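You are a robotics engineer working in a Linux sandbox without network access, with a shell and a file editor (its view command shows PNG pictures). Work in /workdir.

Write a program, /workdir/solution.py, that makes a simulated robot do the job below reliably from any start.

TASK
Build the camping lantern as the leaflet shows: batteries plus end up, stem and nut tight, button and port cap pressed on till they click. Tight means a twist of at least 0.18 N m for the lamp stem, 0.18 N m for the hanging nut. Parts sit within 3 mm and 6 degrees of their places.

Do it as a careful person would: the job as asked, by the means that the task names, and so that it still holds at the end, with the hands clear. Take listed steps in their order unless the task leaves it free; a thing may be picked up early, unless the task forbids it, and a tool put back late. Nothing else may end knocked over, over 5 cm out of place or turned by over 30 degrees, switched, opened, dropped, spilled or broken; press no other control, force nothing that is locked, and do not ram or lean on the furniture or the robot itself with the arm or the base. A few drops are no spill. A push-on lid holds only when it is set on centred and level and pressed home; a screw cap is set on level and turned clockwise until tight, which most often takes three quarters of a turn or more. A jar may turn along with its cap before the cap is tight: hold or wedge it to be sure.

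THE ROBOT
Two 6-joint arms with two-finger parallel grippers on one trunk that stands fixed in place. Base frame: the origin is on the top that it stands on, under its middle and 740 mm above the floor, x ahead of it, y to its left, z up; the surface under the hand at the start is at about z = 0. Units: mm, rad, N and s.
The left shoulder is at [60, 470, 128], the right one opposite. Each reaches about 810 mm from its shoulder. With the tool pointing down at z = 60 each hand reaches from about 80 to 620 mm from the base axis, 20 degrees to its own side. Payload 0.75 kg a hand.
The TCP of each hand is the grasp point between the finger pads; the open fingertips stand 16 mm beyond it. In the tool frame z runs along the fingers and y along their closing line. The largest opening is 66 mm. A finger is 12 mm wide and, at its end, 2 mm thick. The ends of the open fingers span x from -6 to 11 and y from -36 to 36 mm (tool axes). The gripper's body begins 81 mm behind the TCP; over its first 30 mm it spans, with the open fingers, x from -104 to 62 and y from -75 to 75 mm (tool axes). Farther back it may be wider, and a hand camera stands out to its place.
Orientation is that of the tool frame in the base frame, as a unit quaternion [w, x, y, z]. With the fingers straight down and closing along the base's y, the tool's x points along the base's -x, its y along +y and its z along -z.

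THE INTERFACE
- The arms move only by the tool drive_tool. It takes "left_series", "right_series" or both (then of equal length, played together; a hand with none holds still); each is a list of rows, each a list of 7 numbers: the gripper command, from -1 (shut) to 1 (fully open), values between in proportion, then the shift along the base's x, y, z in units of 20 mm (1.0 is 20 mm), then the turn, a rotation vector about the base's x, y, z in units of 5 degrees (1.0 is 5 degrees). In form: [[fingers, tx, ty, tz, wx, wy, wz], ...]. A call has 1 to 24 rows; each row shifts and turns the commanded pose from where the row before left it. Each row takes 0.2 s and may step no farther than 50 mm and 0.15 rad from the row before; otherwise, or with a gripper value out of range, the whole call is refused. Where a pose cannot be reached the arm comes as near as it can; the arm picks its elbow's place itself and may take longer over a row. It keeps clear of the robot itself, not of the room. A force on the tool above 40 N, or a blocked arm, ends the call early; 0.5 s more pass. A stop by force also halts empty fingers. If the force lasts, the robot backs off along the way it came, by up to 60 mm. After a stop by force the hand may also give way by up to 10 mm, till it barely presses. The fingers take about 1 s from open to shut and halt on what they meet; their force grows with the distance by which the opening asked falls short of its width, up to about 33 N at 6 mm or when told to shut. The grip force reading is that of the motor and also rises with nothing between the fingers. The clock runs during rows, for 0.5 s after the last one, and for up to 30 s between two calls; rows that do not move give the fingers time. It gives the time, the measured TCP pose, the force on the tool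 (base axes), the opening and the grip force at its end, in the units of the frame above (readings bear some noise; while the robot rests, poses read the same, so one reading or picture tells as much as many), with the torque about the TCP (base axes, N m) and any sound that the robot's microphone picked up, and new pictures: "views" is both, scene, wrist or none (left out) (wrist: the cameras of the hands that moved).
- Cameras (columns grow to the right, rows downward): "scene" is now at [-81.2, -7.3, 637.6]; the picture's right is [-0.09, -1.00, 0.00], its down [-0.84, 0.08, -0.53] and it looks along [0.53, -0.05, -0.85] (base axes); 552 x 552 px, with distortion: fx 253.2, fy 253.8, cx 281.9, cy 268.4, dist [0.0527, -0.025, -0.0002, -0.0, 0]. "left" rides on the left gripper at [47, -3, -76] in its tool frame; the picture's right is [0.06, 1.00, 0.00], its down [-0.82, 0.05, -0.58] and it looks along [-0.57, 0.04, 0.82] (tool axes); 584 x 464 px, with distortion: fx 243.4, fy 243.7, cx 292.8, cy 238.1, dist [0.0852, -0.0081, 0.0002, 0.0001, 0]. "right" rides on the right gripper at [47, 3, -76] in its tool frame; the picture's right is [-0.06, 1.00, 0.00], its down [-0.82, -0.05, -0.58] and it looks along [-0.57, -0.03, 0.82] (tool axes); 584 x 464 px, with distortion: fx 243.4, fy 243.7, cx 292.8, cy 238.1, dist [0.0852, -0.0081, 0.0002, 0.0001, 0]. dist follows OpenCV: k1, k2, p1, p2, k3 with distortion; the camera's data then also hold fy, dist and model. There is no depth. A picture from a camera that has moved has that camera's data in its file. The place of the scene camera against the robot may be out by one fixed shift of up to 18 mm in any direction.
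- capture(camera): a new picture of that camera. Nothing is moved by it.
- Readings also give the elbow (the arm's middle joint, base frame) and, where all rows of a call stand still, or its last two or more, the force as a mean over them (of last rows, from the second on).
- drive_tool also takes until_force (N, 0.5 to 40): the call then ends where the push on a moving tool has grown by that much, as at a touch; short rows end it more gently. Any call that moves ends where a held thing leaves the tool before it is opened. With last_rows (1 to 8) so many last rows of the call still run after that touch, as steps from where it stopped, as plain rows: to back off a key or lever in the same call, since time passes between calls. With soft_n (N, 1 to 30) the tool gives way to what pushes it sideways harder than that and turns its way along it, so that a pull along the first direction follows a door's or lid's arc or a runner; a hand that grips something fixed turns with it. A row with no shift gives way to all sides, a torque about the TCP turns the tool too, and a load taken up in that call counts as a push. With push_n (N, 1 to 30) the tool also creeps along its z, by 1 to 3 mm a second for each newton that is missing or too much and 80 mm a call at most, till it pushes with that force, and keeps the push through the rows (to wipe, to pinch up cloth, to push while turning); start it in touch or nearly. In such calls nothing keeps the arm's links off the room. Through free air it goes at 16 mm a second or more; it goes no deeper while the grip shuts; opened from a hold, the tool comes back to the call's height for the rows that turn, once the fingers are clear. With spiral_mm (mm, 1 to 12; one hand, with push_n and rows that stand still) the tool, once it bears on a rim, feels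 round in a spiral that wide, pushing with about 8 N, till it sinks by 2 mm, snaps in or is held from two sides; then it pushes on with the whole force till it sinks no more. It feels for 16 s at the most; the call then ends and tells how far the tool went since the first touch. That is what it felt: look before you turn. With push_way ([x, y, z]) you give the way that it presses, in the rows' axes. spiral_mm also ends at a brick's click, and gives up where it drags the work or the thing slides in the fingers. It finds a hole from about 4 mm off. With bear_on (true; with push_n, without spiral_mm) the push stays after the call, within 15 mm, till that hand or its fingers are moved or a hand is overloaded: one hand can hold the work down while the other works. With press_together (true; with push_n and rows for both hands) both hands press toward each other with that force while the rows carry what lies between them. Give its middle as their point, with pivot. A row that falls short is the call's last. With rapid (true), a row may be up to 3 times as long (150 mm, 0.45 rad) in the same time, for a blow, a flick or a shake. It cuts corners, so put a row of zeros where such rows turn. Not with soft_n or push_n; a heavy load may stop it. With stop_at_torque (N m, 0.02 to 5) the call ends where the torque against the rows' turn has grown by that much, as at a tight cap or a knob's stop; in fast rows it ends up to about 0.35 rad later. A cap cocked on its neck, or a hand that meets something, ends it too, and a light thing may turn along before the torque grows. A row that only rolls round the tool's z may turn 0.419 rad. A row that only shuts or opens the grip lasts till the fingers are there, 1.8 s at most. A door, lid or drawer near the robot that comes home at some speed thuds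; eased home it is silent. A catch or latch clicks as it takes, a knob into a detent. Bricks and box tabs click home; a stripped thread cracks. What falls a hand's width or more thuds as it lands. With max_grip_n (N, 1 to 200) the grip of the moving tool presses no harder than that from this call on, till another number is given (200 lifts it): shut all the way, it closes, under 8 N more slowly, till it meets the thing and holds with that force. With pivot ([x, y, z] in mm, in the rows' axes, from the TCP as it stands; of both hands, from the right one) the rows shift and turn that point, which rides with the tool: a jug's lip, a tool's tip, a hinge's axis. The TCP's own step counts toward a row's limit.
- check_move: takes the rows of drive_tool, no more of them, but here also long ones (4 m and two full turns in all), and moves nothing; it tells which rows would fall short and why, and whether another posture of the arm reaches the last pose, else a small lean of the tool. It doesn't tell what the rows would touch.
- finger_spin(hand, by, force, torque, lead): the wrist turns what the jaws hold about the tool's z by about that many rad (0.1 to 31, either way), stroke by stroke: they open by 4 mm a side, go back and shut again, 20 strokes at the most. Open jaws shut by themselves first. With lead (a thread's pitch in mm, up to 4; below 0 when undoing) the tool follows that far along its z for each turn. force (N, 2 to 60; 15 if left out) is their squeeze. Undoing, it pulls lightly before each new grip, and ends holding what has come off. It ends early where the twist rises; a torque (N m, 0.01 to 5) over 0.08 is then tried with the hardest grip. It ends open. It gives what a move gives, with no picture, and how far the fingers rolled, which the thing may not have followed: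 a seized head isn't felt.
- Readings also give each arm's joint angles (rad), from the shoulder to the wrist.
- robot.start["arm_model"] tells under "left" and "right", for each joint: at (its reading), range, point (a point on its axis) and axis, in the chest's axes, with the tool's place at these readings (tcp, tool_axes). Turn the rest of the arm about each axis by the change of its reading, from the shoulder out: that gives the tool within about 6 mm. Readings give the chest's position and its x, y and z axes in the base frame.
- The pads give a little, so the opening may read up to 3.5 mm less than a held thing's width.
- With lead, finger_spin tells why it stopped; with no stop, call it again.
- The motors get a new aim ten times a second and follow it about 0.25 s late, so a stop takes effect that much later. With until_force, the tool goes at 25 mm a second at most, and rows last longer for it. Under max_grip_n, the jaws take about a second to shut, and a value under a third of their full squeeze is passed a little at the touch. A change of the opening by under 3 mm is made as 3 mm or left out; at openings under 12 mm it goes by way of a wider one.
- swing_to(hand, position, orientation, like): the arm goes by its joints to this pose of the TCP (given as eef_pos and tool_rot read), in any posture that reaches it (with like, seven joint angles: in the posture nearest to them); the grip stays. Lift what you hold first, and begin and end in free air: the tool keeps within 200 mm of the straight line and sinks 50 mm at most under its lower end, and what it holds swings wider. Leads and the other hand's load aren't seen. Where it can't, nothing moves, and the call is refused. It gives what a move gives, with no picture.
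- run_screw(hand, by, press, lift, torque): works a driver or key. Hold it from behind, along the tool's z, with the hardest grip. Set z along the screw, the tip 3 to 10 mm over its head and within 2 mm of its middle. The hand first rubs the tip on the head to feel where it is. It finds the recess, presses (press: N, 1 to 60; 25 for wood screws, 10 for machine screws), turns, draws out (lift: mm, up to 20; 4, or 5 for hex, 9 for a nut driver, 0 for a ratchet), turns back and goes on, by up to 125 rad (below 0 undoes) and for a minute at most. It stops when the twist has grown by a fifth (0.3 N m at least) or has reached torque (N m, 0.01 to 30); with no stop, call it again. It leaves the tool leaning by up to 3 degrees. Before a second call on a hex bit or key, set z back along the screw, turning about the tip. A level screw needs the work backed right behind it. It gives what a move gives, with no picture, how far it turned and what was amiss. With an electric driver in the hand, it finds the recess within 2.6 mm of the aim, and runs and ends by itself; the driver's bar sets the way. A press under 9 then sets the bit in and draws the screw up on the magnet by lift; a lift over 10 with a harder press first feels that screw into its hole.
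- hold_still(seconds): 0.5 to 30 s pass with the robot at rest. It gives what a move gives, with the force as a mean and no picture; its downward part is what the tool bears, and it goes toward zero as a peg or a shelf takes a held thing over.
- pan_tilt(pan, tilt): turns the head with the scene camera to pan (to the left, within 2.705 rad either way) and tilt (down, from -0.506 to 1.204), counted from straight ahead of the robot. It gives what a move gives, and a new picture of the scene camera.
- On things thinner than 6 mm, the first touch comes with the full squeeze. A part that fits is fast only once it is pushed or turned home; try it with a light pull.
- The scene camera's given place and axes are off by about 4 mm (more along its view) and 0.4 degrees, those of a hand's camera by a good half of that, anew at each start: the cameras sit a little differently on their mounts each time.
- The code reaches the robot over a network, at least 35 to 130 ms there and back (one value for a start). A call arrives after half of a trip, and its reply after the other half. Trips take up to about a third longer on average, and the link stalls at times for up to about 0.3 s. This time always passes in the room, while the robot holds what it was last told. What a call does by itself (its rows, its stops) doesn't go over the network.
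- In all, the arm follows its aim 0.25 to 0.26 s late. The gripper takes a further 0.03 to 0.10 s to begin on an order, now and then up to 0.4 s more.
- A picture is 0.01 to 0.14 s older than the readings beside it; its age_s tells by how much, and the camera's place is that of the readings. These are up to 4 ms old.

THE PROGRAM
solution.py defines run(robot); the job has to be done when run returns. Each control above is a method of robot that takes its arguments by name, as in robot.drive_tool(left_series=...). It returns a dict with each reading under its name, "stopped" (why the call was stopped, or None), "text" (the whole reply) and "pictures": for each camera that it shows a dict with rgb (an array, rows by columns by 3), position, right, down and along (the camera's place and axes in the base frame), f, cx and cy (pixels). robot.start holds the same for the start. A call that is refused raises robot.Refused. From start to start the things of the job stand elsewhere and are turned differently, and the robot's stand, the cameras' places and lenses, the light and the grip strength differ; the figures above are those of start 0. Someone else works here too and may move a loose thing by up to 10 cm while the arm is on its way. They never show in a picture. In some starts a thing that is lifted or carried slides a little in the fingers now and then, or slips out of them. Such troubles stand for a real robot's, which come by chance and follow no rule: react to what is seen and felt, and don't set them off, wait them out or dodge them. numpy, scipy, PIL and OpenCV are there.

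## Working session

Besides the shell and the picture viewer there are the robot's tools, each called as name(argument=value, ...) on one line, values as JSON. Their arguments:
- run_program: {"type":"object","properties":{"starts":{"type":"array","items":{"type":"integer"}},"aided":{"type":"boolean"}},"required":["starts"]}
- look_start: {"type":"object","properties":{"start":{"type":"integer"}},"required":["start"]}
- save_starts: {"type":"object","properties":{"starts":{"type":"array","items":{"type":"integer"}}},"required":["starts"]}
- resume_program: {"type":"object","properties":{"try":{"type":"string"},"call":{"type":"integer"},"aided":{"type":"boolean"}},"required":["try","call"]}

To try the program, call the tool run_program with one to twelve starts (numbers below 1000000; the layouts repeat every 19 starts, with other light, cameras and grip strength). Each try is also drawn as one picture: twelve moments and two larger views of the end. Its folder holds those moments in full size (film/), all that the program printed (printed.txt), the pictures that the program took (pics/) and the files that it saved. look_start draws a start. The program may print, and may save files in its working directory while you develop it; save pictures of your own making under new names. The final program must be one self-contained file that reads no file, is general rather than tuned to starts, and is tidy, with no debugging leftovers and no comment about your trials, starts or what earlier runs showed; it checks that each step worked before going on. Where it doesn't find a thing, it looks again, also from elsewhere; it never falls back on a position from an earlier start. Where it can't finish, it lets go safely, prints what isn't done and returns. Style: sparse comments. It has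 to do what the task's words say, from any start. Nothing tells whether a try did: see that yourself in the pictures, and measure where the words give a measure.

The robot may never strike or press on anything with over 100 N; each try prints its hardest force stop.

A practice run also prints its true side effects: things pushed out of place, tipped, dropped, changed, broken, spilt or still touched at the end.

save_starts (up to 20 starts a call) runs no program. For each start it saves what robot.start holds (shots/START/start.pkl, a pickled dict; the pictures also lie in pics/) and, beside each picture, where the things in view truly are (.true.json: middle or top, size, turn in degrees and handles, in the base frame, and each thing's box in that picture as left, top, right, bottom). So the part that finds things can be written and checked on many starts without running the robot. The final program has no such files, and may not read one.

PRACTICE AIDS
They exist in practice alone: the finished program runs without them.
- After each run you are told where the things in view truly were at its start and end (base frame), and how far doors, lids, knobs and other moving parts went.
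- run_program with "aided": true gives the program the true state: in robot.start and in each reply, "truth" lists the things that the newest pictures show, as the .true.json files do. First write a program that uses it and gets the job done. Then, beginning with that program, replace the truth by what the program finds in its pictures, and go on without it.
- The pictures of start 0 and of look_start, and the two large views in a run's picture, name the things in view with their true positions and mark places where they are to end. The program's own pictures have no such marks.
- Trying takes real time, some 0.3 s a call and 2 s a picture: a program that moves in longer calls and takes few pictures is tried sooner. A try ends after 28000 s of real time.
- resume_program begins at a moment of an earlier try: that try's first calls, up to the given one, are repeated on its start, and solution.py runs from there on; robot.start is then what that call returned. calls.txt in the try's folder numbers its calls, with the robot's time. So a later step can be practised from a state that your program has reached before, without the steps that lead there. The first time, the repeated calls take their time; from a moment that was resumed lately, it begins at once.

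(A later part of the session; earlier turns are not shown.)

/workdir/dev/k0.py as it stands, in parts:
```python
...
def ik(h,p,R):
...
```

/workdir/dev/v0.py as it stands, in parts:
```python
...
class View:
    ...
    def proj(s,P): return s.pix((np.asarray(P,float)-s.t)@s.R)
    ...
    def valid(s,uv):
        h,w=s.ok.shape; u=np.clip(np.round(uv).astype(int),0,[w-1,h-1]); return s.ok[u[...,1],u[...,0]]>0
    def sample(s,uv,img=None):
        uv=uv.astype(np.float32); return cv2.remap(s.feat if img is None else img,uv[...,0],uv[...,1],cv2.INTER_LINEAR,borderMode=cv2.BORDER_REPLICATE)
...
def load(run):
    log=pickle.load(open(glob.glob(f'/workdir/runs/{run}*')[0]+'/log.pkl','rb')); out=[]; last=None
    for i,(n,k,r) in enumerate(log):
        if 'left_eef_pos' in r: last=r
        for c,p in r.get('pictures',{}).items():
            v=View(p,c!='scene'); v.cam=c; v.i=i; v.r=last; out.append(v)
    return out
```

View /workdir/v/z.png

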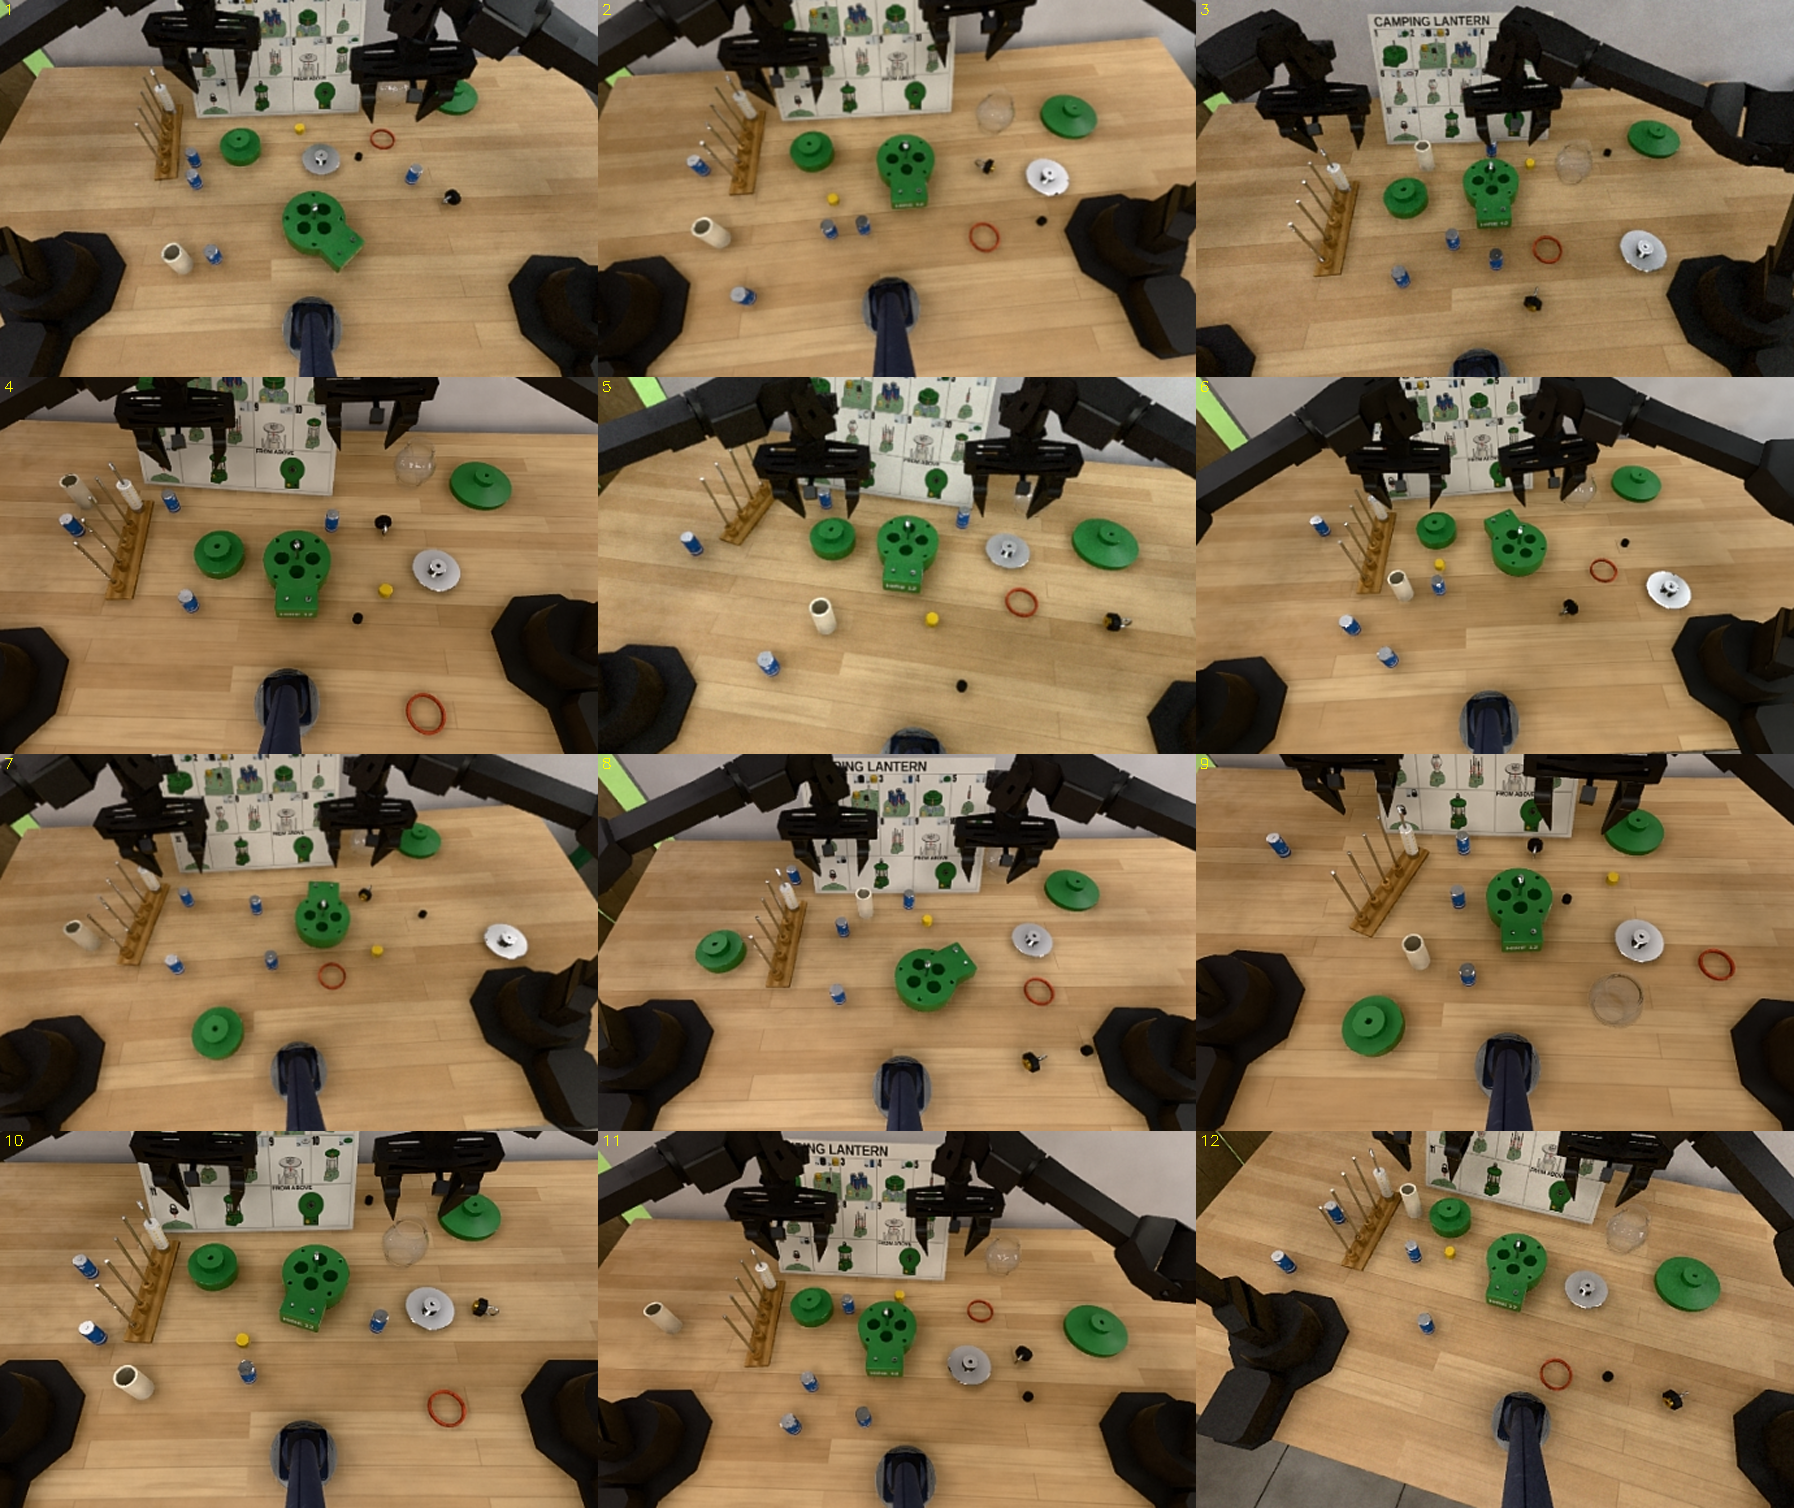

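```bash
cd /workdir; cat > /tmp/s.py <<'E'
import sys; sys.path.insert(0,'/workdir/dev')
from v0 import *
import json
np.set_printoptions(suppress=True,linewidth=200,precision=2)
ims=[]
for s in range(19):
    d=pickle.load(open(f'/workdir/shots/{s}/start.pkl','rb')); o=[]
    for c in('scene','left','right'):
        v=View(d['pictures'][c]); g=np.stack(np.meshgrid(np.arange(150,520,10),np.arange(-400,400,10),[0]),-1).reshape(-1,3); uv=v.proj(g); k=v.valid(uv)&(((g-v.t)@v.R)[:,2]>50)
        px=v.sample(uv[k][None],v.rgb.astype(np.float32))[0]; px=px[px.max(1)>70]; o.append(np.median(px,0).round())
        if c=='scene' and s in(2,3,4,9,10,12):
            im=cv2.GaussianBlur(v.rgb.astype(np.float32),(0,0),.7)+8; L=np.log(im); w=np.log(o[0]+8); L-=w
            a=(L[...,2]-L[...,0]); b=L[...,1]-(L[...,0]*.55+L[...,2]*.45)
            ims.append(np.hstack([np.clip(128+a*400,0,255)[130:420,50:510],np.clip(128+b*600,0,255)[130:420,50:510]]))
    print(s,*o)
cv2.imwrite('/workdir/v/z.png',np.vstack([np.hstack(ims[i:i+2]) for i in range(0,6,2)]))
print(d.keys()); print(d['text'][:1500])
E
python /tmp/s.py
```

```text
0 [166. 136.  95.] [192. 151. 105.] [173. 133.  94.]
1 [163. 133.  94.] [165. 134.  95.] [176. 141. 100.]
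2 [165. 133.  90.] [163. 132.  90.] [169. 139.  97.]
3 [150. 121.  80.] [146. 115.  78.] [158. 127.  87.]
4 [148. 116.  76.] [162. 130.  90.] [202. 173. 124.]
5 [171. 142.  96.] [172. 138.  94.] [186. 145.  96.]
6 [161. 128.  84.] [168. 133.  89.] [156. 124.  85.]
7 [163. 127.  85.] [210. 165. 117.] [199. 165. 120.]
8 [167. 132.  91.] [185. 146. 101.] [163. 138.  99.]
9 [156. 121.  78.] [143. 110.  75.] [141. 113.  77.]
10 [154. 122.  82.] [158. 125.  85.] [165. 132.  91.]
11 [159. 123.  79.] [151. 119.  80.] [153. 126.  88.]
12 [164. 131.  88.] [184. 150. 102.] [148. 118.  81.]
13 [131. 111.  76.] [162. 129.  92.] [180. 142.  99.]
14 [163. 127.  82.] [147. 120.  83.] [153. 130.  94.]
15 [146. 117.  80.] [173. 137.  96.] [180. 144. 101.]
16 [142. 111.  73.] [195. 155. 109.] [160. 123.  84.]
17 [130. 102.  67.] [178. 142.  99.] [163. 137.  98.]
18 [155. 121.  77.] [172. 130.  84.] [163. 130.  89.]
dict_keys(['stopped', 'text', 't', 'left_eef_pos', 'left_tool_rot', 'left_ft_force', 'left_torque', 'left_width', 'left_finger_force', 'left_joint angles', 'left_elbow', 'right_eef_pos', 'right_tool_rot', 'right_ft_force', 'right_torque', 'right_width', 'right_finger_force', 'right_joint angles', 'right_elbow', 'chest position', 'chest axes', 'head pan, tilt', 'pictures', 'arm_model'])
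t: 0.0
left_eef_pos: [318.3, 151.0, 224.4]
left_tool_rot: [-0.005, 0.003, 1.0, 0.005]
left_ft_force: [0.3, -0.4, 0.1]
left_torque: [0.04, 0.0, 0.0]
left_width: 66.1
left_finger_force: 0.0
left_joint angles: [0.89, 0.185, 0.0, 1.346, 0.002, 1.627, 0.883]
left_elbow: [132.0, 381.8, 411.9]
right_eef_pos: [345.6, -72.5, 222.5]
right_tool_rot: [-0.005, -0.002, 1.0, -0.008]
right_ft_force: [0.9, 0.3, 0.4]
right_torque: [0.02, -0.02, 0.01]
right_width: 66.1
right_finger_force: 0.0
right_joint angles: [0.948, 0.517, 0.0, 0.843, 0.0, 1.801, 0.944]
right_elbow: [177.0, -307.9, 358.9]
chest position: [-0.1, -0.1, 128.0]
chest axes: [[1.0, 0.0, 0.0], [0.0, 1.0, 0.0], [0.0, 0.0, 1.0]]
head pan, tilt: [-0.04, 0.983][ WARN:0@0.527] global loadsave.cpp:1063 imwrite_ Unsupported depth image for selected encoder is fallbacked to CV_8U.
```

View /workdir/v/z.png

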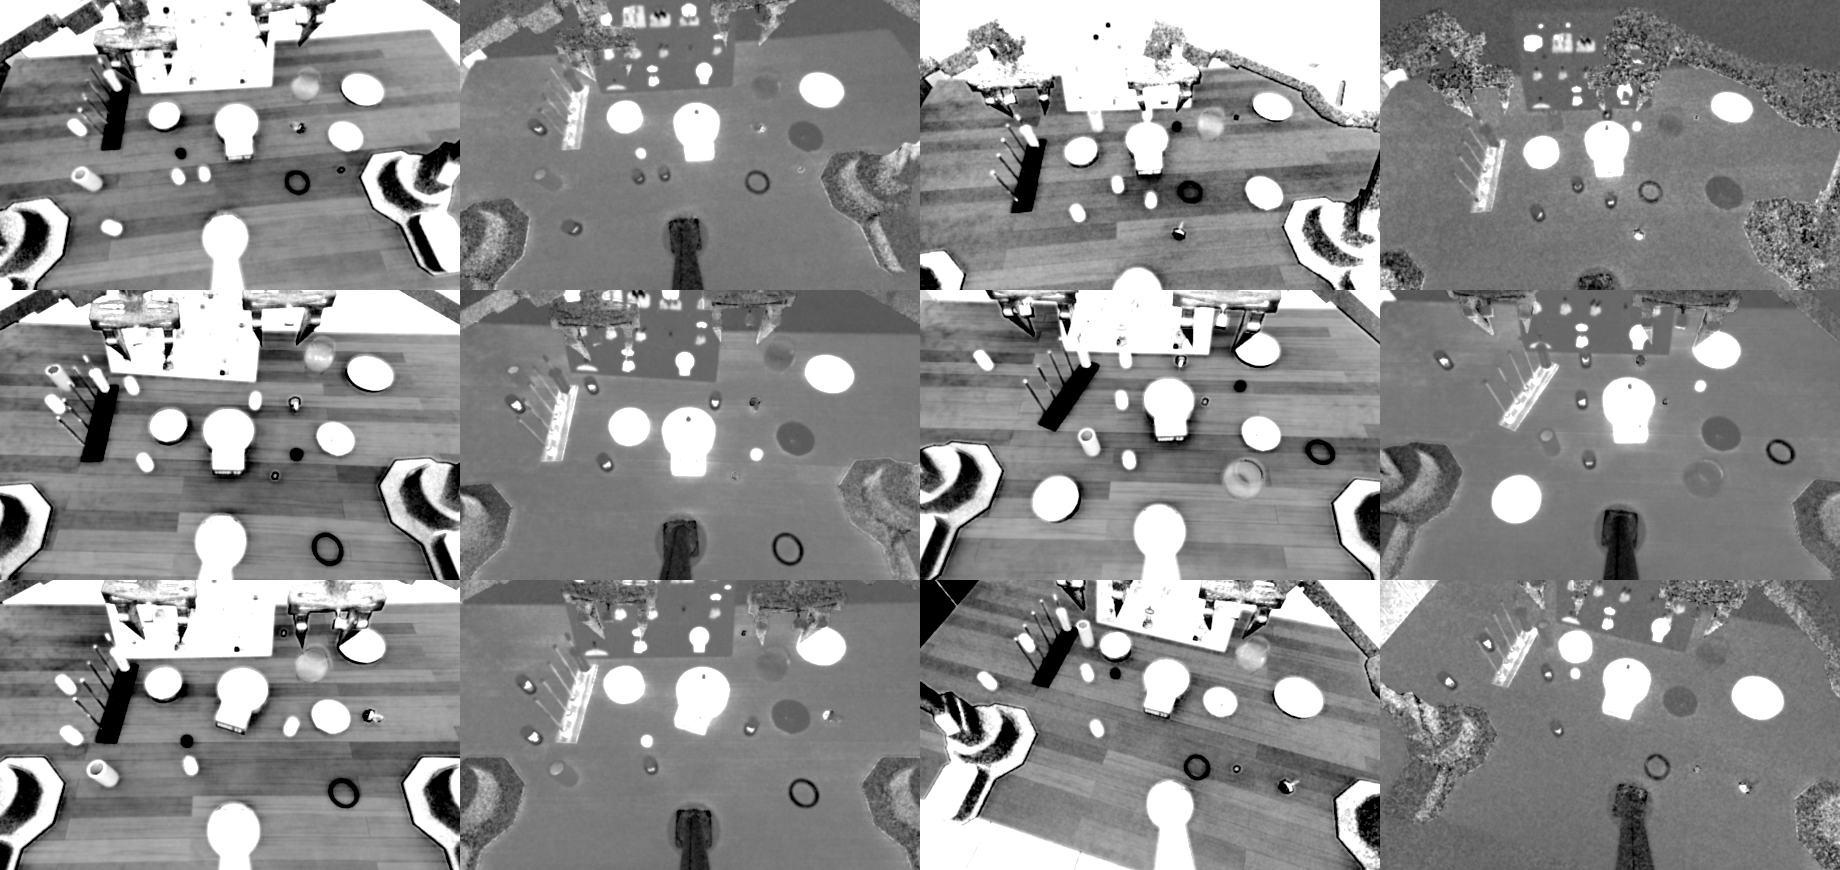

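```bash
mkdir -p /workdir/src; cd /workdir/src; cat > a_geom.py <<'E'
"""Builds the camping lantern with two arms, guided by the scene and hand cameras.

One Kalman filter holds the errors of the arms and cameras and the pose of every part; each picture
refines it by fitting the parts' outlines. Lengths are in mm, angles in rad.
"""
import itertools

import cv2
import numpy as np
from numpy.linalg import inv, norm
from scipy.spatial.transform import Rotation

X, Y, Z = np.eye(3)
PI = np.pi
DEG = PI / 180


class Trouble(Exception):
    """A step cannot be done as things stand."""


# ---------------------------------------------------------------- geometry

def rot(w):
    return cv2.Rodrigues(np.asarray(w, float))[0]


def rotvec(R):
    return Rotation.from_matrix(R).as_rotvec()


def frame(p=(0, 0, 0), R=np.eye(3)):
    T = np.eye(4)
    T[:3, :3], T[:3, 3] = R, p
    return T


def upright(x, y, z=0, yaw=0):
    return frame((x, y, z), rot(Z * yaw))


def shifted(T, d):
    return frame(T[:3, 3] + d, T[:3, :3])


def nudge(d):
    return frame(d[:3], rot(d[3:]))


def carry(T, points):
    return np.asarray(points, float) @ T[:3, :3].T + T[:3, 3]


def adjoint(T):
    R = T[:3, :3]
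    return np.block([[R, np.cross(T[:3, 3], R.T).T], [np.zeros((3, 3)), R]])


def unit(v):
    return v / (norm(v, axis=-1, keepdims=True) + 1e-9)


def bearing(v):
    return np.arctan2(v[1], v[0])


def level(angle):
    return np.stack([np.cos(angle), np.sin(angle), 0 * angle], -1)


def wrap(angle):
    return (angle + PI) % (2 * PI) - PI


def lean(T):
    return np.arccos(np.clip(T[2, 2], -1, 1))


def heading(azimuth, pitch=0):
    """Tool axes: fingers down, camera looking towards azimuth, fingers swung that way by pitch."""
    return rot(Z * azimuth) @ rot(-Y * pitch) @ np.diag([-1.0, 1, -1])


# ---------------------------------------------------------------- kinematics

FLANGE = np.array([[0, 0, 1.0], [0, 1, 0], [-1, 0, 0]])
UPPER_ARM, CRANK, FOREARM, HAND = 305.94, 0.1974, 300, 200
JOINT_MIN = np.array([-3.0, -1.75, 0.42, -2.6, 0.2, -2.95])
JOINT_MAX = np.array([3.0, 1.18, 2.8, 2.6, 2.15, 2.95])


def forward(shoulder, q):
    """The tool frame, and the axis and a point of each joint."""
    waist = rot(Z * q[0])
    elbow = shoulder + waist @ rot(Y * (q[1] + CRANK)) @ Z * UPPER_ARM
    fore = waist @ rot(Y * (q[1] + q[2] - PI / 2))
    wrist = elbow + fore[:, 0] * FOREARM
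    bent = fore @ rot(X * q[3]) @ rot(Y * q[4])
    tool = frame(wrist + HAND * bent[:, 0], bent @ rot(X * q[5]) @ FLANGE)
    axes = np.array([Z, waist[:, 1], waist[:, 1], fore[:, 0], bent[:, 1], bent[:, 0]])
    return tool, axes, np.array([shoulder, shoulder, elbow, wrist, wrist, wrist])


def inverse(shoulder, T, strict=True):
    """Joint angles for a tool frame; if strict, None outside the comfortable range."""
    w = T[:3, 3] - HAND * T[:3, 2] - shoulder
    d = norm(w)
    rise = np.arccos(np.clip((UPPER_ARM ** 2 + d * d - FOREARM ** 2) / (2 * UPPER_ARM * d), -1, 1))
    bend = np.arccos(np.clip((UPPER_ARM ** 2 + FOREARM ** 2 - d * d) / (2 * UPPER_ARM * FOREARM), -1, 1))
    q = [bearing(w), np.arccos(w[2] / d) - rise - CRANK, PI - bend + CRANK]
    L = (rot(Z * q[0]) @ rot(Y * (q[1] + q[2] - PI / 2))).T @ T[:3, :3] @ FLANGE.T
    q = np.array(q + [np.arctan2(L[1, 0], -L[2, 0]), np.arccos(np.clip(L[0, 0], -1, 1)),
                      np.arctan2(L[0, 1], L[0, 2])])
    return None if strict and ((q < JOINT_MIN) | (q > JOINT_MAX)).any() else q


E
cat > b_shapes.py <<'E'
# ---------------------------------------------------------------- shapes

def circle(r, z, x=0, y=0, n=None):
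    """Points and tangents of a level circle."""
    n = n or max(48, int(2 * PI * r))
    a = np.arange(n) * 2 * PI / n
    return level(a) * r + (x, y, z), level(a + PI / 2)


def segment(a, b):
    a, b = np.array(a, float), np.array(b, float)
    f = np.arange(1.5, norm(b - a) - 1)[:, None]
    return a + f * unit(b - a), unit(b - a) + 0 * f


def corners(box):
    return np.array(list(itertools.product(*np.reshape(box, (3, 2)))), float)


def box_edges(box):
    return [segment(a, b) for a, b in itertools.combinations(corners(box), 2) if (a != b).sum() == 1]


def turned(*profile, x=0, y=0):
    """The cones (x, y, r0, z0, r1, z1) of a solid of revolution given by points (r, z)."""
    return [(x, y, *a, *b) for a, b in zip(profile, profile[1:]) if b[1] > a[1]]


def grid(xs, ys, zs):
    return np.array(list(itertools.product(xs, ys, zs)), float)


class Shape:
    """Solids, the sharp edges that a camera sees on them, and points of known colour."""

    def __init__(self, cones=(), boxes=(), edges=(), skin=(), belly=None):
        self.cones = np.array(cones, float).reshape(-1, 6)
        self.boxes = np.array(boxes, float).reshape(-1, 3, 2)
        self.edge, self.tangent = map(np.vstack, zip(*edges))
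        self.skin = dict(skin)
        self.belly = belly  # radius, height and half-axis of the bulge of a see-through thing
        cloud = [circle(np.interp(z, (z0, z1), (r0, r1)), z, x, y, int(4 + max(r0, r1) / 2))[0]
                 for x, y, r0, z0, r1, z1 in self.cones for z in np.linspace(z0, z1, int(2 + (z1 - z0) / 15))]
        cloud += [grid(*[np.linspace(a, b, int(2 + (b - a) / 15)) for a, b in box]) for box in self.boxes]
        self.cloud = np.vstack(cloud)
        self.middle = (self.cloud.min(0) + self.cloud.max(0)) / 2
        self.span = norm(self.cloud - self.middle, axis=1).max()
        self.radius, self.height = norm(self.cloud[:, :2], axis=1).max(), self.cloud[:, 2].max()

    def outline(self, eye, step):
        """Points and tangents of the edges and of the silhouette, about step apart."""
        keep = np.diff(np.arange(len(self.edge) + 1) // max(step, 1)) > 0
        points, tangents = [self.edge[keep]], [self.tangent[keep]]
        for x, y, r0, z0, r1, z1 in self.cones:
            slope, d = (r1 - r0) / (z1 - z0), eye - (x, y, z0)
            c = (r0 + slope * d[2]) / (norm(d[:2]) + 1e-6)
            n = int((z1 - z0) * norm(d[:2]) / norm(d) / step + 0.5)
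            if abs(c) < 0.95 and n and not (self.belly and slope):
                for out in level(bearing(d) + np.arccos(c) * np.array([1, -1])):
                    h = (np.arange(n)[:, None] + 0.5) / n * (z1 - z0)
                    points.append((x, y, z0) + out * (r0 + slope * h) + Z * h)
                    tangents.append(unit(out * slope + Z) + 0 * h)
        if self.belly:
            r, z, half = self.belly
            d = (eye - Z * z) / (r, r, half)
            across = unit(np.cross(d, Z + 1e-3 * X))
            axes = np.array([across, np.cross(unit(d), across), unit(d)]) * (r, r, half)
            p, t = circle(np.sqrt(max(1 - 1 / (d @ d), 0)), 1 / norm(d), n=int(2 * PI * r / step))
            keep = abs(p @ axes[:, 2]) < 0.6 * half
            points.append(p[keep] @ axes + Z * z)
            tangents.append(unit(t[keep] @ axes))
        return np.vstack(points), np.vstack(tangents)

    def hides(self, points, eye, margin):
        """Which points the solids, grown by margin, hide from the eye."""
        hidden = np.zeros(len(points), bool)
        if self.belly:
            return hidden
        p, d = points[:, None], (eye - points)[:, None] + 1e-6
        if len(self.boxes):
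            a, b = (self.boxes[..., 0] - margin - p) / d, (self.boxes[..., 1] + margin - p) / d
            hidden |= (np.minimum(a, b).max(2).clip(0) < np.maximum(a, b).min(2).clip(max=1)).any(1)
        if len(self.cones):
            x, y, r0, z0, r1, z1 = self.cones.T
            a, b = (z0 - margin - p[..., 2]) / d[..., 2], (z1 + margin - p[..., 2]) / d[..., 2]
            first, last = np.minimum(a, b).clip(0), np.maximum(a, b).clip(max=1)
            slope = (r1 - r0) / (z1 - z0)
            u, v, r, dr = p[..., 0] - x, p[..., 1] - y, r0 + margin + slope * (p[..., 2] - z0), slope * d[..., 2]
            A = d[..., 0] ** 2 + d[..., 1] ** 2 - dr ** 2
            B = u * d[..., 0] + v * d[..., 1] - r * dr
            s = np.array([first, last, np.clip(-B / A, first, last)])
            hidden |= ((first < last) & ((A * s * s + 2 * B * s + u * u + v * v - r * r).min(0) < 0)).any(1)
        return hidden


def hoops(*circles):
    return np.vstack([circle(r, z, n=16)[0] for r, z in circles])


def cylinder(r, h, colour):
    return Shape(turned((r, 0), (r, h)), edges=[circle(r, 0), circle(r, h)],
                 skin={colour: hoops((r, 0.3 * h), (r, 0.7 * h), (0.5 * r, h))})


DECK = 40
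WELLS = 29 * level(np.arange(4) * PI / 2)[:, :2]
ROD_HOLES = 54.2 * level(np.arange(4) * PI / 2 + PI / 4)[:, :2]
PINS = {'button': (-18.5, -84.6), 'cap': (18.5, -84.6)}
SOCKETS = [(-56 - 42.8 * i, 0) for i in range(4)]
RACK_BOARD = (-210, 30, -22, 22, 0, 8)


def base_shape():
    rim, tangent = circle(63.6, DECK)
    free = (abs(rim[:, 0]) > 38) | (rim[:, 1] > 0)
    console = [(-37, -53), (-37, -103), (37, -103), (37, -53)]
    edges = [(rim[free], tangent[free]), (rim[free] - Z * (DECK - 2), tangent[free])]
    edges += [segment((*a, z), (*b, z)) for a, b in zip(console, console[1:]) for z in (2, DECK)]
    edges += [segment((*a, 2), (*a, DECK)) for a in console[1:3]]
    edges += [circle(13.4, DECK, *w) for w in WELLS] + [circle(3.3, DECK, *h) for h in ROD_HOLES]
    top = np.vstack([hoops((48, DECK), (63.6, 20)), grid((-28, 0, 28), (-70, -80, -95), [DECK])])
    return Shape(turned((63.6, 2), (63.6, DECK)) + turned((4, DECK), (4, 100)), [(-37, 37, -103, -50, 2, DECK)],
                 edges, {'green': top})


SHAPES = {
    'base': base_shape(),
    'hood': Shape(turned((64, 0), (64, 14), (22, 26), (22, 40)),
                  edges=[circle(64, 0), circle(64, 14), circle(22, 40), circle(4.5, 40)],
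                  skin={'green': hoops((58, 16), (40, 21), (12, 40))}),
    'cover': Shape(turned((48, 0), (48, 27.5), (25, 27.5), (25, 46)),
                   edges=[circle(48, 0), circle(48, 27.5), circle(25, 46), circle(5, 46)],
                   skin={'green': hoops((48, 12), (40, 27.5), (15, 46))}),
    'reflector': Shape(turned((45, 0), (45, 4), (14, 4), (14, 24)),
                       edges=[circle(45, 4), circle(14, 24), circle(4, 24)],
                       skin={'grey': hoops((39, 4), (28, 4))}),
    'rack': Shape(sum([turned((10, 8), (10, 35), x=x) for x, _ in SOCKETS], []), [RACK_BOARD],
                  box_edges(RACK_BOARD) + [circle(10, 35, x) for x, _ in SOCKETS],
                  {'brown': grid(np.linspace(-202, 22, 12), (-15, 15), [8])}),
    'stem': Shape(turned((13, 0), (13, 79), (3, 79), (3, 137)), edges=[circle(13, 79), circle(3, 137)],
                  skin={'white': hoops((13, 30), (13, 50), (13, 70), (8, 79))}),
    'rod': Shape(turned((3, 0), (3, 160)), edges=[circle(3, 0), circle(3, 160)]),
    'diffuser': Shape(turned((18, 0), (18, 74)), edges=[circle(18, 0), circle(18, 74), circle(14, 74)],
                      skin={'white': hoops((18, 20), (18, 45), (18, 65), (16, 74))}),
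    'battery': Shape(turned((13, 0), (13, 49)), edges=[circle(13, 0), circle(13, 49)],
                     skin={'blue': hoops((13, 16), (13, 28), (13, 40)), 'grey': hoops((8, 49))}),
    'seal': Shape(turned((30, 0), (30, 8)), edges=[circle(30, 0), circle(30, 8), circle(25.2, 8)],
                  skin={'red': hoops((27.5, 8), (30, 4))}),
    'button': cylinder(11, 18, 'yellow'),
    'nut': Shape(turned((10, 0), (10, 6), (17.5, 6), (17.5, 20), (12, 20), (12, 24)),
                 edges=[circle(10, 0), circle(17.5, 6), circle(17.5, 20)],
                 skin={'black': hoops((17.5, 9), (17.5, 17), (14, 6), (14.5, 20)), 'yellow': hoops((10, 3), (7, 0))}),
    'cap': cylinder(8, 16, 'black'),
    'globe': Shape(turned((29.5, 0), (29.5, 10), (40, 28), (43.5, 48), (40, 68), (29.5, 86), (29.5, 100)),
                   edges=[circle(29.5, 100), circle(27, 100), circle(29.5, 0)], belly=(43.5, 48, 50),
                   skin={'pale': hoops((35, 48), (20, 48), (20, 70))}),
}


E
cat > c_vision.py <<'E'
# ---------------------------------------------------------------- pictures

def ramp(value, zero, one):
    return np.clip((value - zero) / (one - zero), 0, 1)


class View:
    """A picture with the camera that took it. Colours are judged against the wood of the table."""

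    def __init__(self, picture, camera):
        self.camera = camera
        self.f = np.array([picture['f'], picture.get('fy', picture['f'])])
        self.centre = np.array([picture['cx'], picture['cy']])
        self.dist = np.array(picture.get('dist', np.zeros(5)), float)
        self.rgb = cv2.GaussianBlur(picture['rgb'].astype(np.float32), (0, 0), 0.6)
        self.usable = np.zeros(self.rgb.shape[:2], np.uint8)
        self.usable[3:-3, 3:-3] = 1
        light = np.log(self.rgb + 8)
        warmth, tint = light[..., 0] - light[..., 2], light[..., 0] - light[..., 1]
        wood = (abs(warmth - 0.55) < 0.2) & (abs(tint - 0.22) < 0.1) & (self.rgb[..., 0] > 80)
        if wood.mean() > 0.04:
            camera.wood = np.median(self.rgb[wood], 0)
        r, g, b = cv2.split(self.rgb * (WOOD / camera.wood).astype(np.float32))
        self.feature = cv2.merge([(r + g + b) / 3, 1.3 * (r - g), 1.3 * ((r + g) / 2 - b)])
        self.slope = [cv2.Sobel(self.feature, -1, 1 - i, i) / 8 for i in (0, 1)]
        blue, green = np.log((b + 8) / (r + 8)), np.log((g + 8) / (r + 8))
        bright = np.maximum(np.maximum(r, g), b)
        lit = ramp(bright, 25, 45)
        plain = lit * ramp(green, 0.2, 0.1) * ramp(blue, 0.35, 0.2)
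        self.colour = {
            'green': lit * ramp(green, 0.1, 0.3) * ramp(green - blue, 0.1, 0.3),
            'blue': lit * ramp(blue, 0.2, 0.5) * ramp(blue - green, 0.05, 0.2),
            'red': lit * ramp(green, -0.45, -0.7),
            'yellow': ramp(bright, 50, 80) * ramp(green - blue, 0.7, 1.0),
            'brown': lit * ramp(blue, -0.72, -0.88) * ramp(green, -0.65, -0.5) * ramp(green - blue, 1.15, 0.9),
            'black': ramp(bright, 75, 45),
            'grey': plain * ramp(blue, -0.35, -0.2),
            'white': plain * ramp(blue, -0.48, -0.36) * ramp(bright, 70, 110),
            'pale': plain * ramp(blue, -0.52, -0.42) * ramp(blue, -0.1, -0.25)}

    def pixels(self, local):
        p = local[..., :2] / np.maximum(local[..., 2:], 1)
        rr = np.minimum((p * p).sum(-1, keepdims=True), 3)
        k1, k2, p1, p2, k3 = self.dist
        p = p * (1 + rr * (k1 + rr * (k2 + rr * k3))) + 2 * p[..., :1] * p[..., 1:] * (p1, p2) \
            + (rr + 2 * p * p) * (p2, p1)
        return p * self.f + self.centre

    def project(self, points):
        return self.pixels(carry(inv(self.camera.pose()), points))

    def on_plane(self, uv, z):
        """Where the rays through these pixels reach height z; nan if they don't."""
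        K = np.array([[self.f[0], 0, self.centre[0]], [0, self.f[1], self.centre[1]], [0, 0, 1]])
        p = cv2.undistortPoints(np.array(uv, float).reshape(-1, 1, 2), K, self.dist)[:, 0]
        T = self.camera.pose()
        d = np.c_[p, np.ones(len(p))] @ T[:3, :3].T
        s = (z - T[2, 3]) / d[:, 2:]
        return T[:3, 3] + d * np.where(s > 0, s, np.nan)

    def sample(self, image, uv):
        uv = np.atleast_2d(uv).astype(np.float32)
        uv = uv if uv.ndim == 3 else uv[None]
        return cv2.remap(image, uv[..., 0], uv[..., 1], cv2.INTER_LINEAR, borderMode=cv2.BORDER_CONSTANT)

    def shows(self, points):
        local = carry(inv(self.camera.pose()), points)
        inside = (local[:, 2] > 15) & (norm(local[:, :2], axis=1) < 1.6 * local[:, 2])
        return inside & (self.sample(self.usable, self.pixels(local))[0] > 0)

    def cover(self, points, grow=0):
        """Rule out the part of the picture within the hull of these points."""
        local = carry(inv(self.camera.pose()), points)
        local = local[local[:, 2] > 5]
        if len(local) > 2:
            hull = cv2.convexHull(self.pixels(local).clip(-3000, 3000).round().astype(np.int32))
            cv2.fillConvexPoly(self.usable, hull, 0)
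            cv2.polylines(self.usable, [hull], True, 0, 2 * grow + 1)

    def trace(self, points, tangents):
        """Pixels and pixel normals of a curve."""
        uv = self.project(points)
        d = unit(self.project(points + 0.1 * tangents) - uv)
        return uv, np.c_[d[:, 1], -d[:, 0]]

    def motion(self, points, normals):
        """How far each point's pixel moves along its normal for a twist of the points."""
        T = self.camera.pose()
        local = carry(inv(T), points)
        uv = self.pixels(local)
        d = np.array([((self.pixels(local + 0.01 * a) - uv) * normals).sum(1) for a in T[:3, :3]]).T / 0.01
        return np.c_[d, np.cross(points, d)]

    def edges(self, uv, normals, reach, from_dark=False):
        """The best edge within reach along each normal, and a weight for it."""
        offsets = np.arange(-reach - 1.5, reach + 1.6, 0.5)
        line = uv[:, None] + normals[:, None] * offsets[:, None]
        along = normals[:, None, ::-1] * (1.2, -1.2)
        f = sum(self.sample(self.feature, line + k * along) for k in (-1, 0, 1)) / 3
        step = (f[:, 4:] - f[:, :-4]) / 2
        g = step[..., 0] * (f[:, :-4, 0] < 80) if from_dark else norm(step, axis=2)
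        mid, offsets = g[:, 1:-1].clip(0), offsets[3:-3]
        merit = (mid >= g[:, :-2]) * (mid > g[:, 2:]) * mid / (mid + 15) * np.exp(-0.8 * (offsets / reach) ** 2)
        i, j = np.arange(len(uv)), merit.argmax(1)
        a, b, c = g[i, j], g[i, j + 1], g[i, j + 2]
        found = offsets[j] + 0.25 * np.clip((a - c) / np.minimum(a - 2 * b + c, -1e-6), -1, 1)
        return uv + normals * found[:, None], (merit.max(1) > 0) * b * b / (b * b + 36)

    def match(self, uv, normals, skin, reach):
        """The shift of an outline and its coloured points that suits the picture best, and its score."""
        best, stride = np.zeros(2), max(1, reach // 10)
        uv, normals = uv[::1 + len(uv) // 120], normals[::1 + len(uv) // 120, None]
        for reach, stride in ((reach, stride), (stride, 0.5)):
            steps = np.arange(-(reach // stride), reach // stride + 1) * stride
            shifts = best + grid(steps, steps, [0])[:, :2]
            gu, gv = (self.sample(s, uv[:, None] + shifts) for s in self.slope)
            across = norm(gu * normals[..., :1] + gv * normals[..., 1:], axis=2)
            along = norm(gu * normals[..., 1:] - gv * normals[..., :1], axis=2)
            sharp = np.maximum(across - along, 0)
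            score = (sharp / (sharp + 5)).mean(0)
            if skin:
                score = (score + np.vstack([self.sample(self.colour[name], p[:, None] + shifts)
                                            for name, p in skin.items()]).mean(0)) / 2
            best = shifts[score.argmax()]
        return best, score.max()


WOOD = np.array([165.0, 131, 88])


E
cat > d_world.py <<'E'
# ---------------------------------------------------------------- estimation

ON_TABLE = np.array([1, 1, 0, 0, 0, 0.0])


class Filter:
    """Mean and covariance of all the small corrections."""

    def __init__(self):
        self.x, self.P = np.zeros(0), np.zeros((0, 0))

    def add(self, sigma):
        index = len(self.x) + np.arange(len(sigma))
        self.x, self.P = np.pad(self.x, (0, len(sigma))), np.pad(self.P, (0, len(sigma)))
        self.reset(index, sigma)
        return index

    def reset(self, index, sigma):
        self.x[index] = self.P[index] = self.P[:, index] = 0
        self.loosen(index, sigma)

    def loosen(self, index, sigma):
        self.P[index, index] += np.square(sigma)

    def fade(self, index, sigma, keep):
        self.x[index] *= keep
        self.P[index] *= keep
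        self.P[:, index] *= keep
        self.loosen(index, sigma * np.sqrt(1 - keep ** 2))


class Node:
    """A frame that rides on a parent frame (or stands in the room), with an estimated correction."""

    def __init__(self, state, parent=None, local=np.eye(4), sigma=np.zeros(6)):
        self.state, self.parent, self.local, self.index = state, parent, local, state.add(sigma)

    def relative(self):
        return self.local @ nudge(self.state.x[self.index])

    def pose(self):
        return self.parent.pose() @ self.relative() if self.parent else self.relative()

    def gain(self):
        """The twist of this frame for a change of each state."""
        G = self.parent.gain() if self.parent else np.zeros((6, len(self.state.x)))
        G[:, self.index] += adjoint(self.pose())
        return G

    def put(self, parent, local, sigma):
        self.parent, self.local = parent, local
        self.state.reset(self.index, sigma)

    @property
    def at(self):
        return self.pose()[:3, 3]


class Camera(Node):
    wood = WOOD


class Thing(Node):
    def __init__(self, state, kind):
        super().__init__(state)
        self.kind, self.shape, self.known = kind, SHAPES[kind], False

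    @property
    def middle(self):
        return carry(self.pose(), self.shape.middle)


def camera_frame(picture):
    u, _, vt = np.linalg.svd(np.array([picture['right'], picture['down'], picture['along']], float).T)
    return frame(picture['position'], u @ vt)


class World:
    """The things on the table, and how pictures tell where they are."""

    def __init__(self):
        self.state = Filter()
        self.things = []

    def add(self, kind):
        self.things.append(Thing(self.state, kind))
        return self.things[-1]

    def visible(self, view, thing, T, local):
        """Which of the thing's own points the view shows when the thing is at T."""
        points, eye = carry(T, local), view.camera.at
        keep = view.shows(points) & ~thing.shape.hides(local, carry(inv(T), eye), -0.3)
        middle = carry(T, thing.shape.middle)
        for other in self.things:
            if other.known and other is not thing and keep.any():
                d = other.middle - eye
                aside = norm(d - unit(middle - eye) * np.clip(d @ unit(middle - eye), 0, norm(middle - eye)))
                if aside < other.shape.span + thing.shape.span:
                    back = inv(other.pose())
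                    keep &= ~other.shape.hides(carry(back, points), carry(back, eye), -0.3)
        return keep

    def outline(self, view, thing, T):
        eye = carry(inv(T), view.camera.at)
        spacing = np.clip(thing.shape.span / 8, 1, 4 * norm(eye - thing.shape.middle) / view.f[0])
        points, tangents = thing.shape.outline(eye, spacing)
        keep = self.visible(view, thing, T, points)
        return points[keep], tangents[keep]

    def skin(self, view, thing, T):
        seen = {name: p[self.visible(view, thing, T, p)] for name, p in thing.shape.skin.items()}
        return {name: view.project(carry(T, p)) for name, p in seen.items() if len(p)}

    def fit(self, view, thing, least=0.45):
        """Refine the estimate by the thing's outline. True if it is seen, False if not, None if out of sight."""
        state, start = self.state, self.state.x.copy()
        G = thing.gain() - view.camera.gain()
        S = G @ state.P @ G.T
        for turn, reach in enumerate((5, 4, 3, 2.5, 2)):
            T = thing.pose()
            if turn in (0, 2):
                local, tangents = self.outline(view, thing, T)
                if len(local) < 14:
                    state.x = start
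                    return None
            uv, normals = view.trace(carry(T, local), tangents @ T[:3, :3].T)
            if turn == 0:
                J = view.motion(carry(T, local), normals)
                doubt = 3 * np.sqrt(((J @ S) * J).sum(1).max())
                if doubt > 4:
                    uv = uv + view.match(uv, normals, self.skin(view, thing, T), int(min(doubt, 45)))[0]
                reach = np.clip(doubt, 2.5, reach)
            target, weight = view.edges(uv, normals, reach)
            for _ in range(2):
                points = carry(thing.pose(), local)
                miss = ((target - view.project(points)) * normals).sum(1)
                spread = ((target - uv) * normals).sum(1) if turn == 0 else miss
                J = view.motion(points, normals)
                Jw = J.T * weight / (1 + (spread / (0.3 * reach)) ** 2) / 1.2 ** 2
                blend = inv(np.eye(6) + Jw @ J @ S)
                pull = blend @ Jw @ (miss + J @ G @ (state.x - start))
                state.x = start + state.P @ G.T @ pull
        thing.support = np.mean(weight * (abs(miss) < 1.2))
        skin = self.skin(view, thing, thing.pose())
        colours = np.concatenate([view.sample(view.colour[name], p)[0] for name, p in skin.items()] + [[1]])
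        thing.colour, thing.surprise = colours.mean(), pull @ S @ pull
        if thing.support < least or thing.colour < 0.4 or thing.surprise > 40:
            state.x = start
            return False
        PG = state.P @ G.T
        state.P = state.P - PG @ blend @ Jw @ J @ PG.T
        state.P = (state.P + state.P.T) / 2
        return True


E
cat > /workdir/build.py <<'E'
import glob
src=''.join(open(f).read() for f in sorted(glob.glob('/workdir/src/*.py'))).rstrip()+'\n'
open('/workdir/dev/lantern.py','w').write(src)
print(src.count('\n'),'lines')
E
cd /workdir; python build.py; cd dev; python -c "
from lantern import *
import k0
q=np.array([.3,.2,1.3,.4,1.2,.5]); s=np.array([60,-470,128.])
T=forward(s,q)[0]; print(inverse(s,T)); print(k0.ik('right',T[:3,3],T[:3,:3]))
for k,v in SHAPES.items(): print(k,len(v.cloud),len(v.edge),v.span.round(),v.radius.round())"
```

```text
558 lines
[0.3 0.2 1.3 0.4 1.2 0.5]
[0.3 0.2 0.  1.3 0.4 1.2 0.5]
base 296 1572 104.0 109.0
hood 174 990 67.0 64.0
cover 132 807 53.0 48.0
reflector 85 417 47.0 45.0
rack 252 1392 123.0 211.0
stem 95 129 70.0 13.0
rod 60 96 80.0 3.0
diffuser 78 313 41.0 18.0
battery 50 162 28.0 13.0
seal 38 534 30.0 30.0
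button 27 138 14.0 11.0
nut 62 280 19.0 18.0
cap 24 100 11.0 8.0
globe 366 539 58.0 44.0
```

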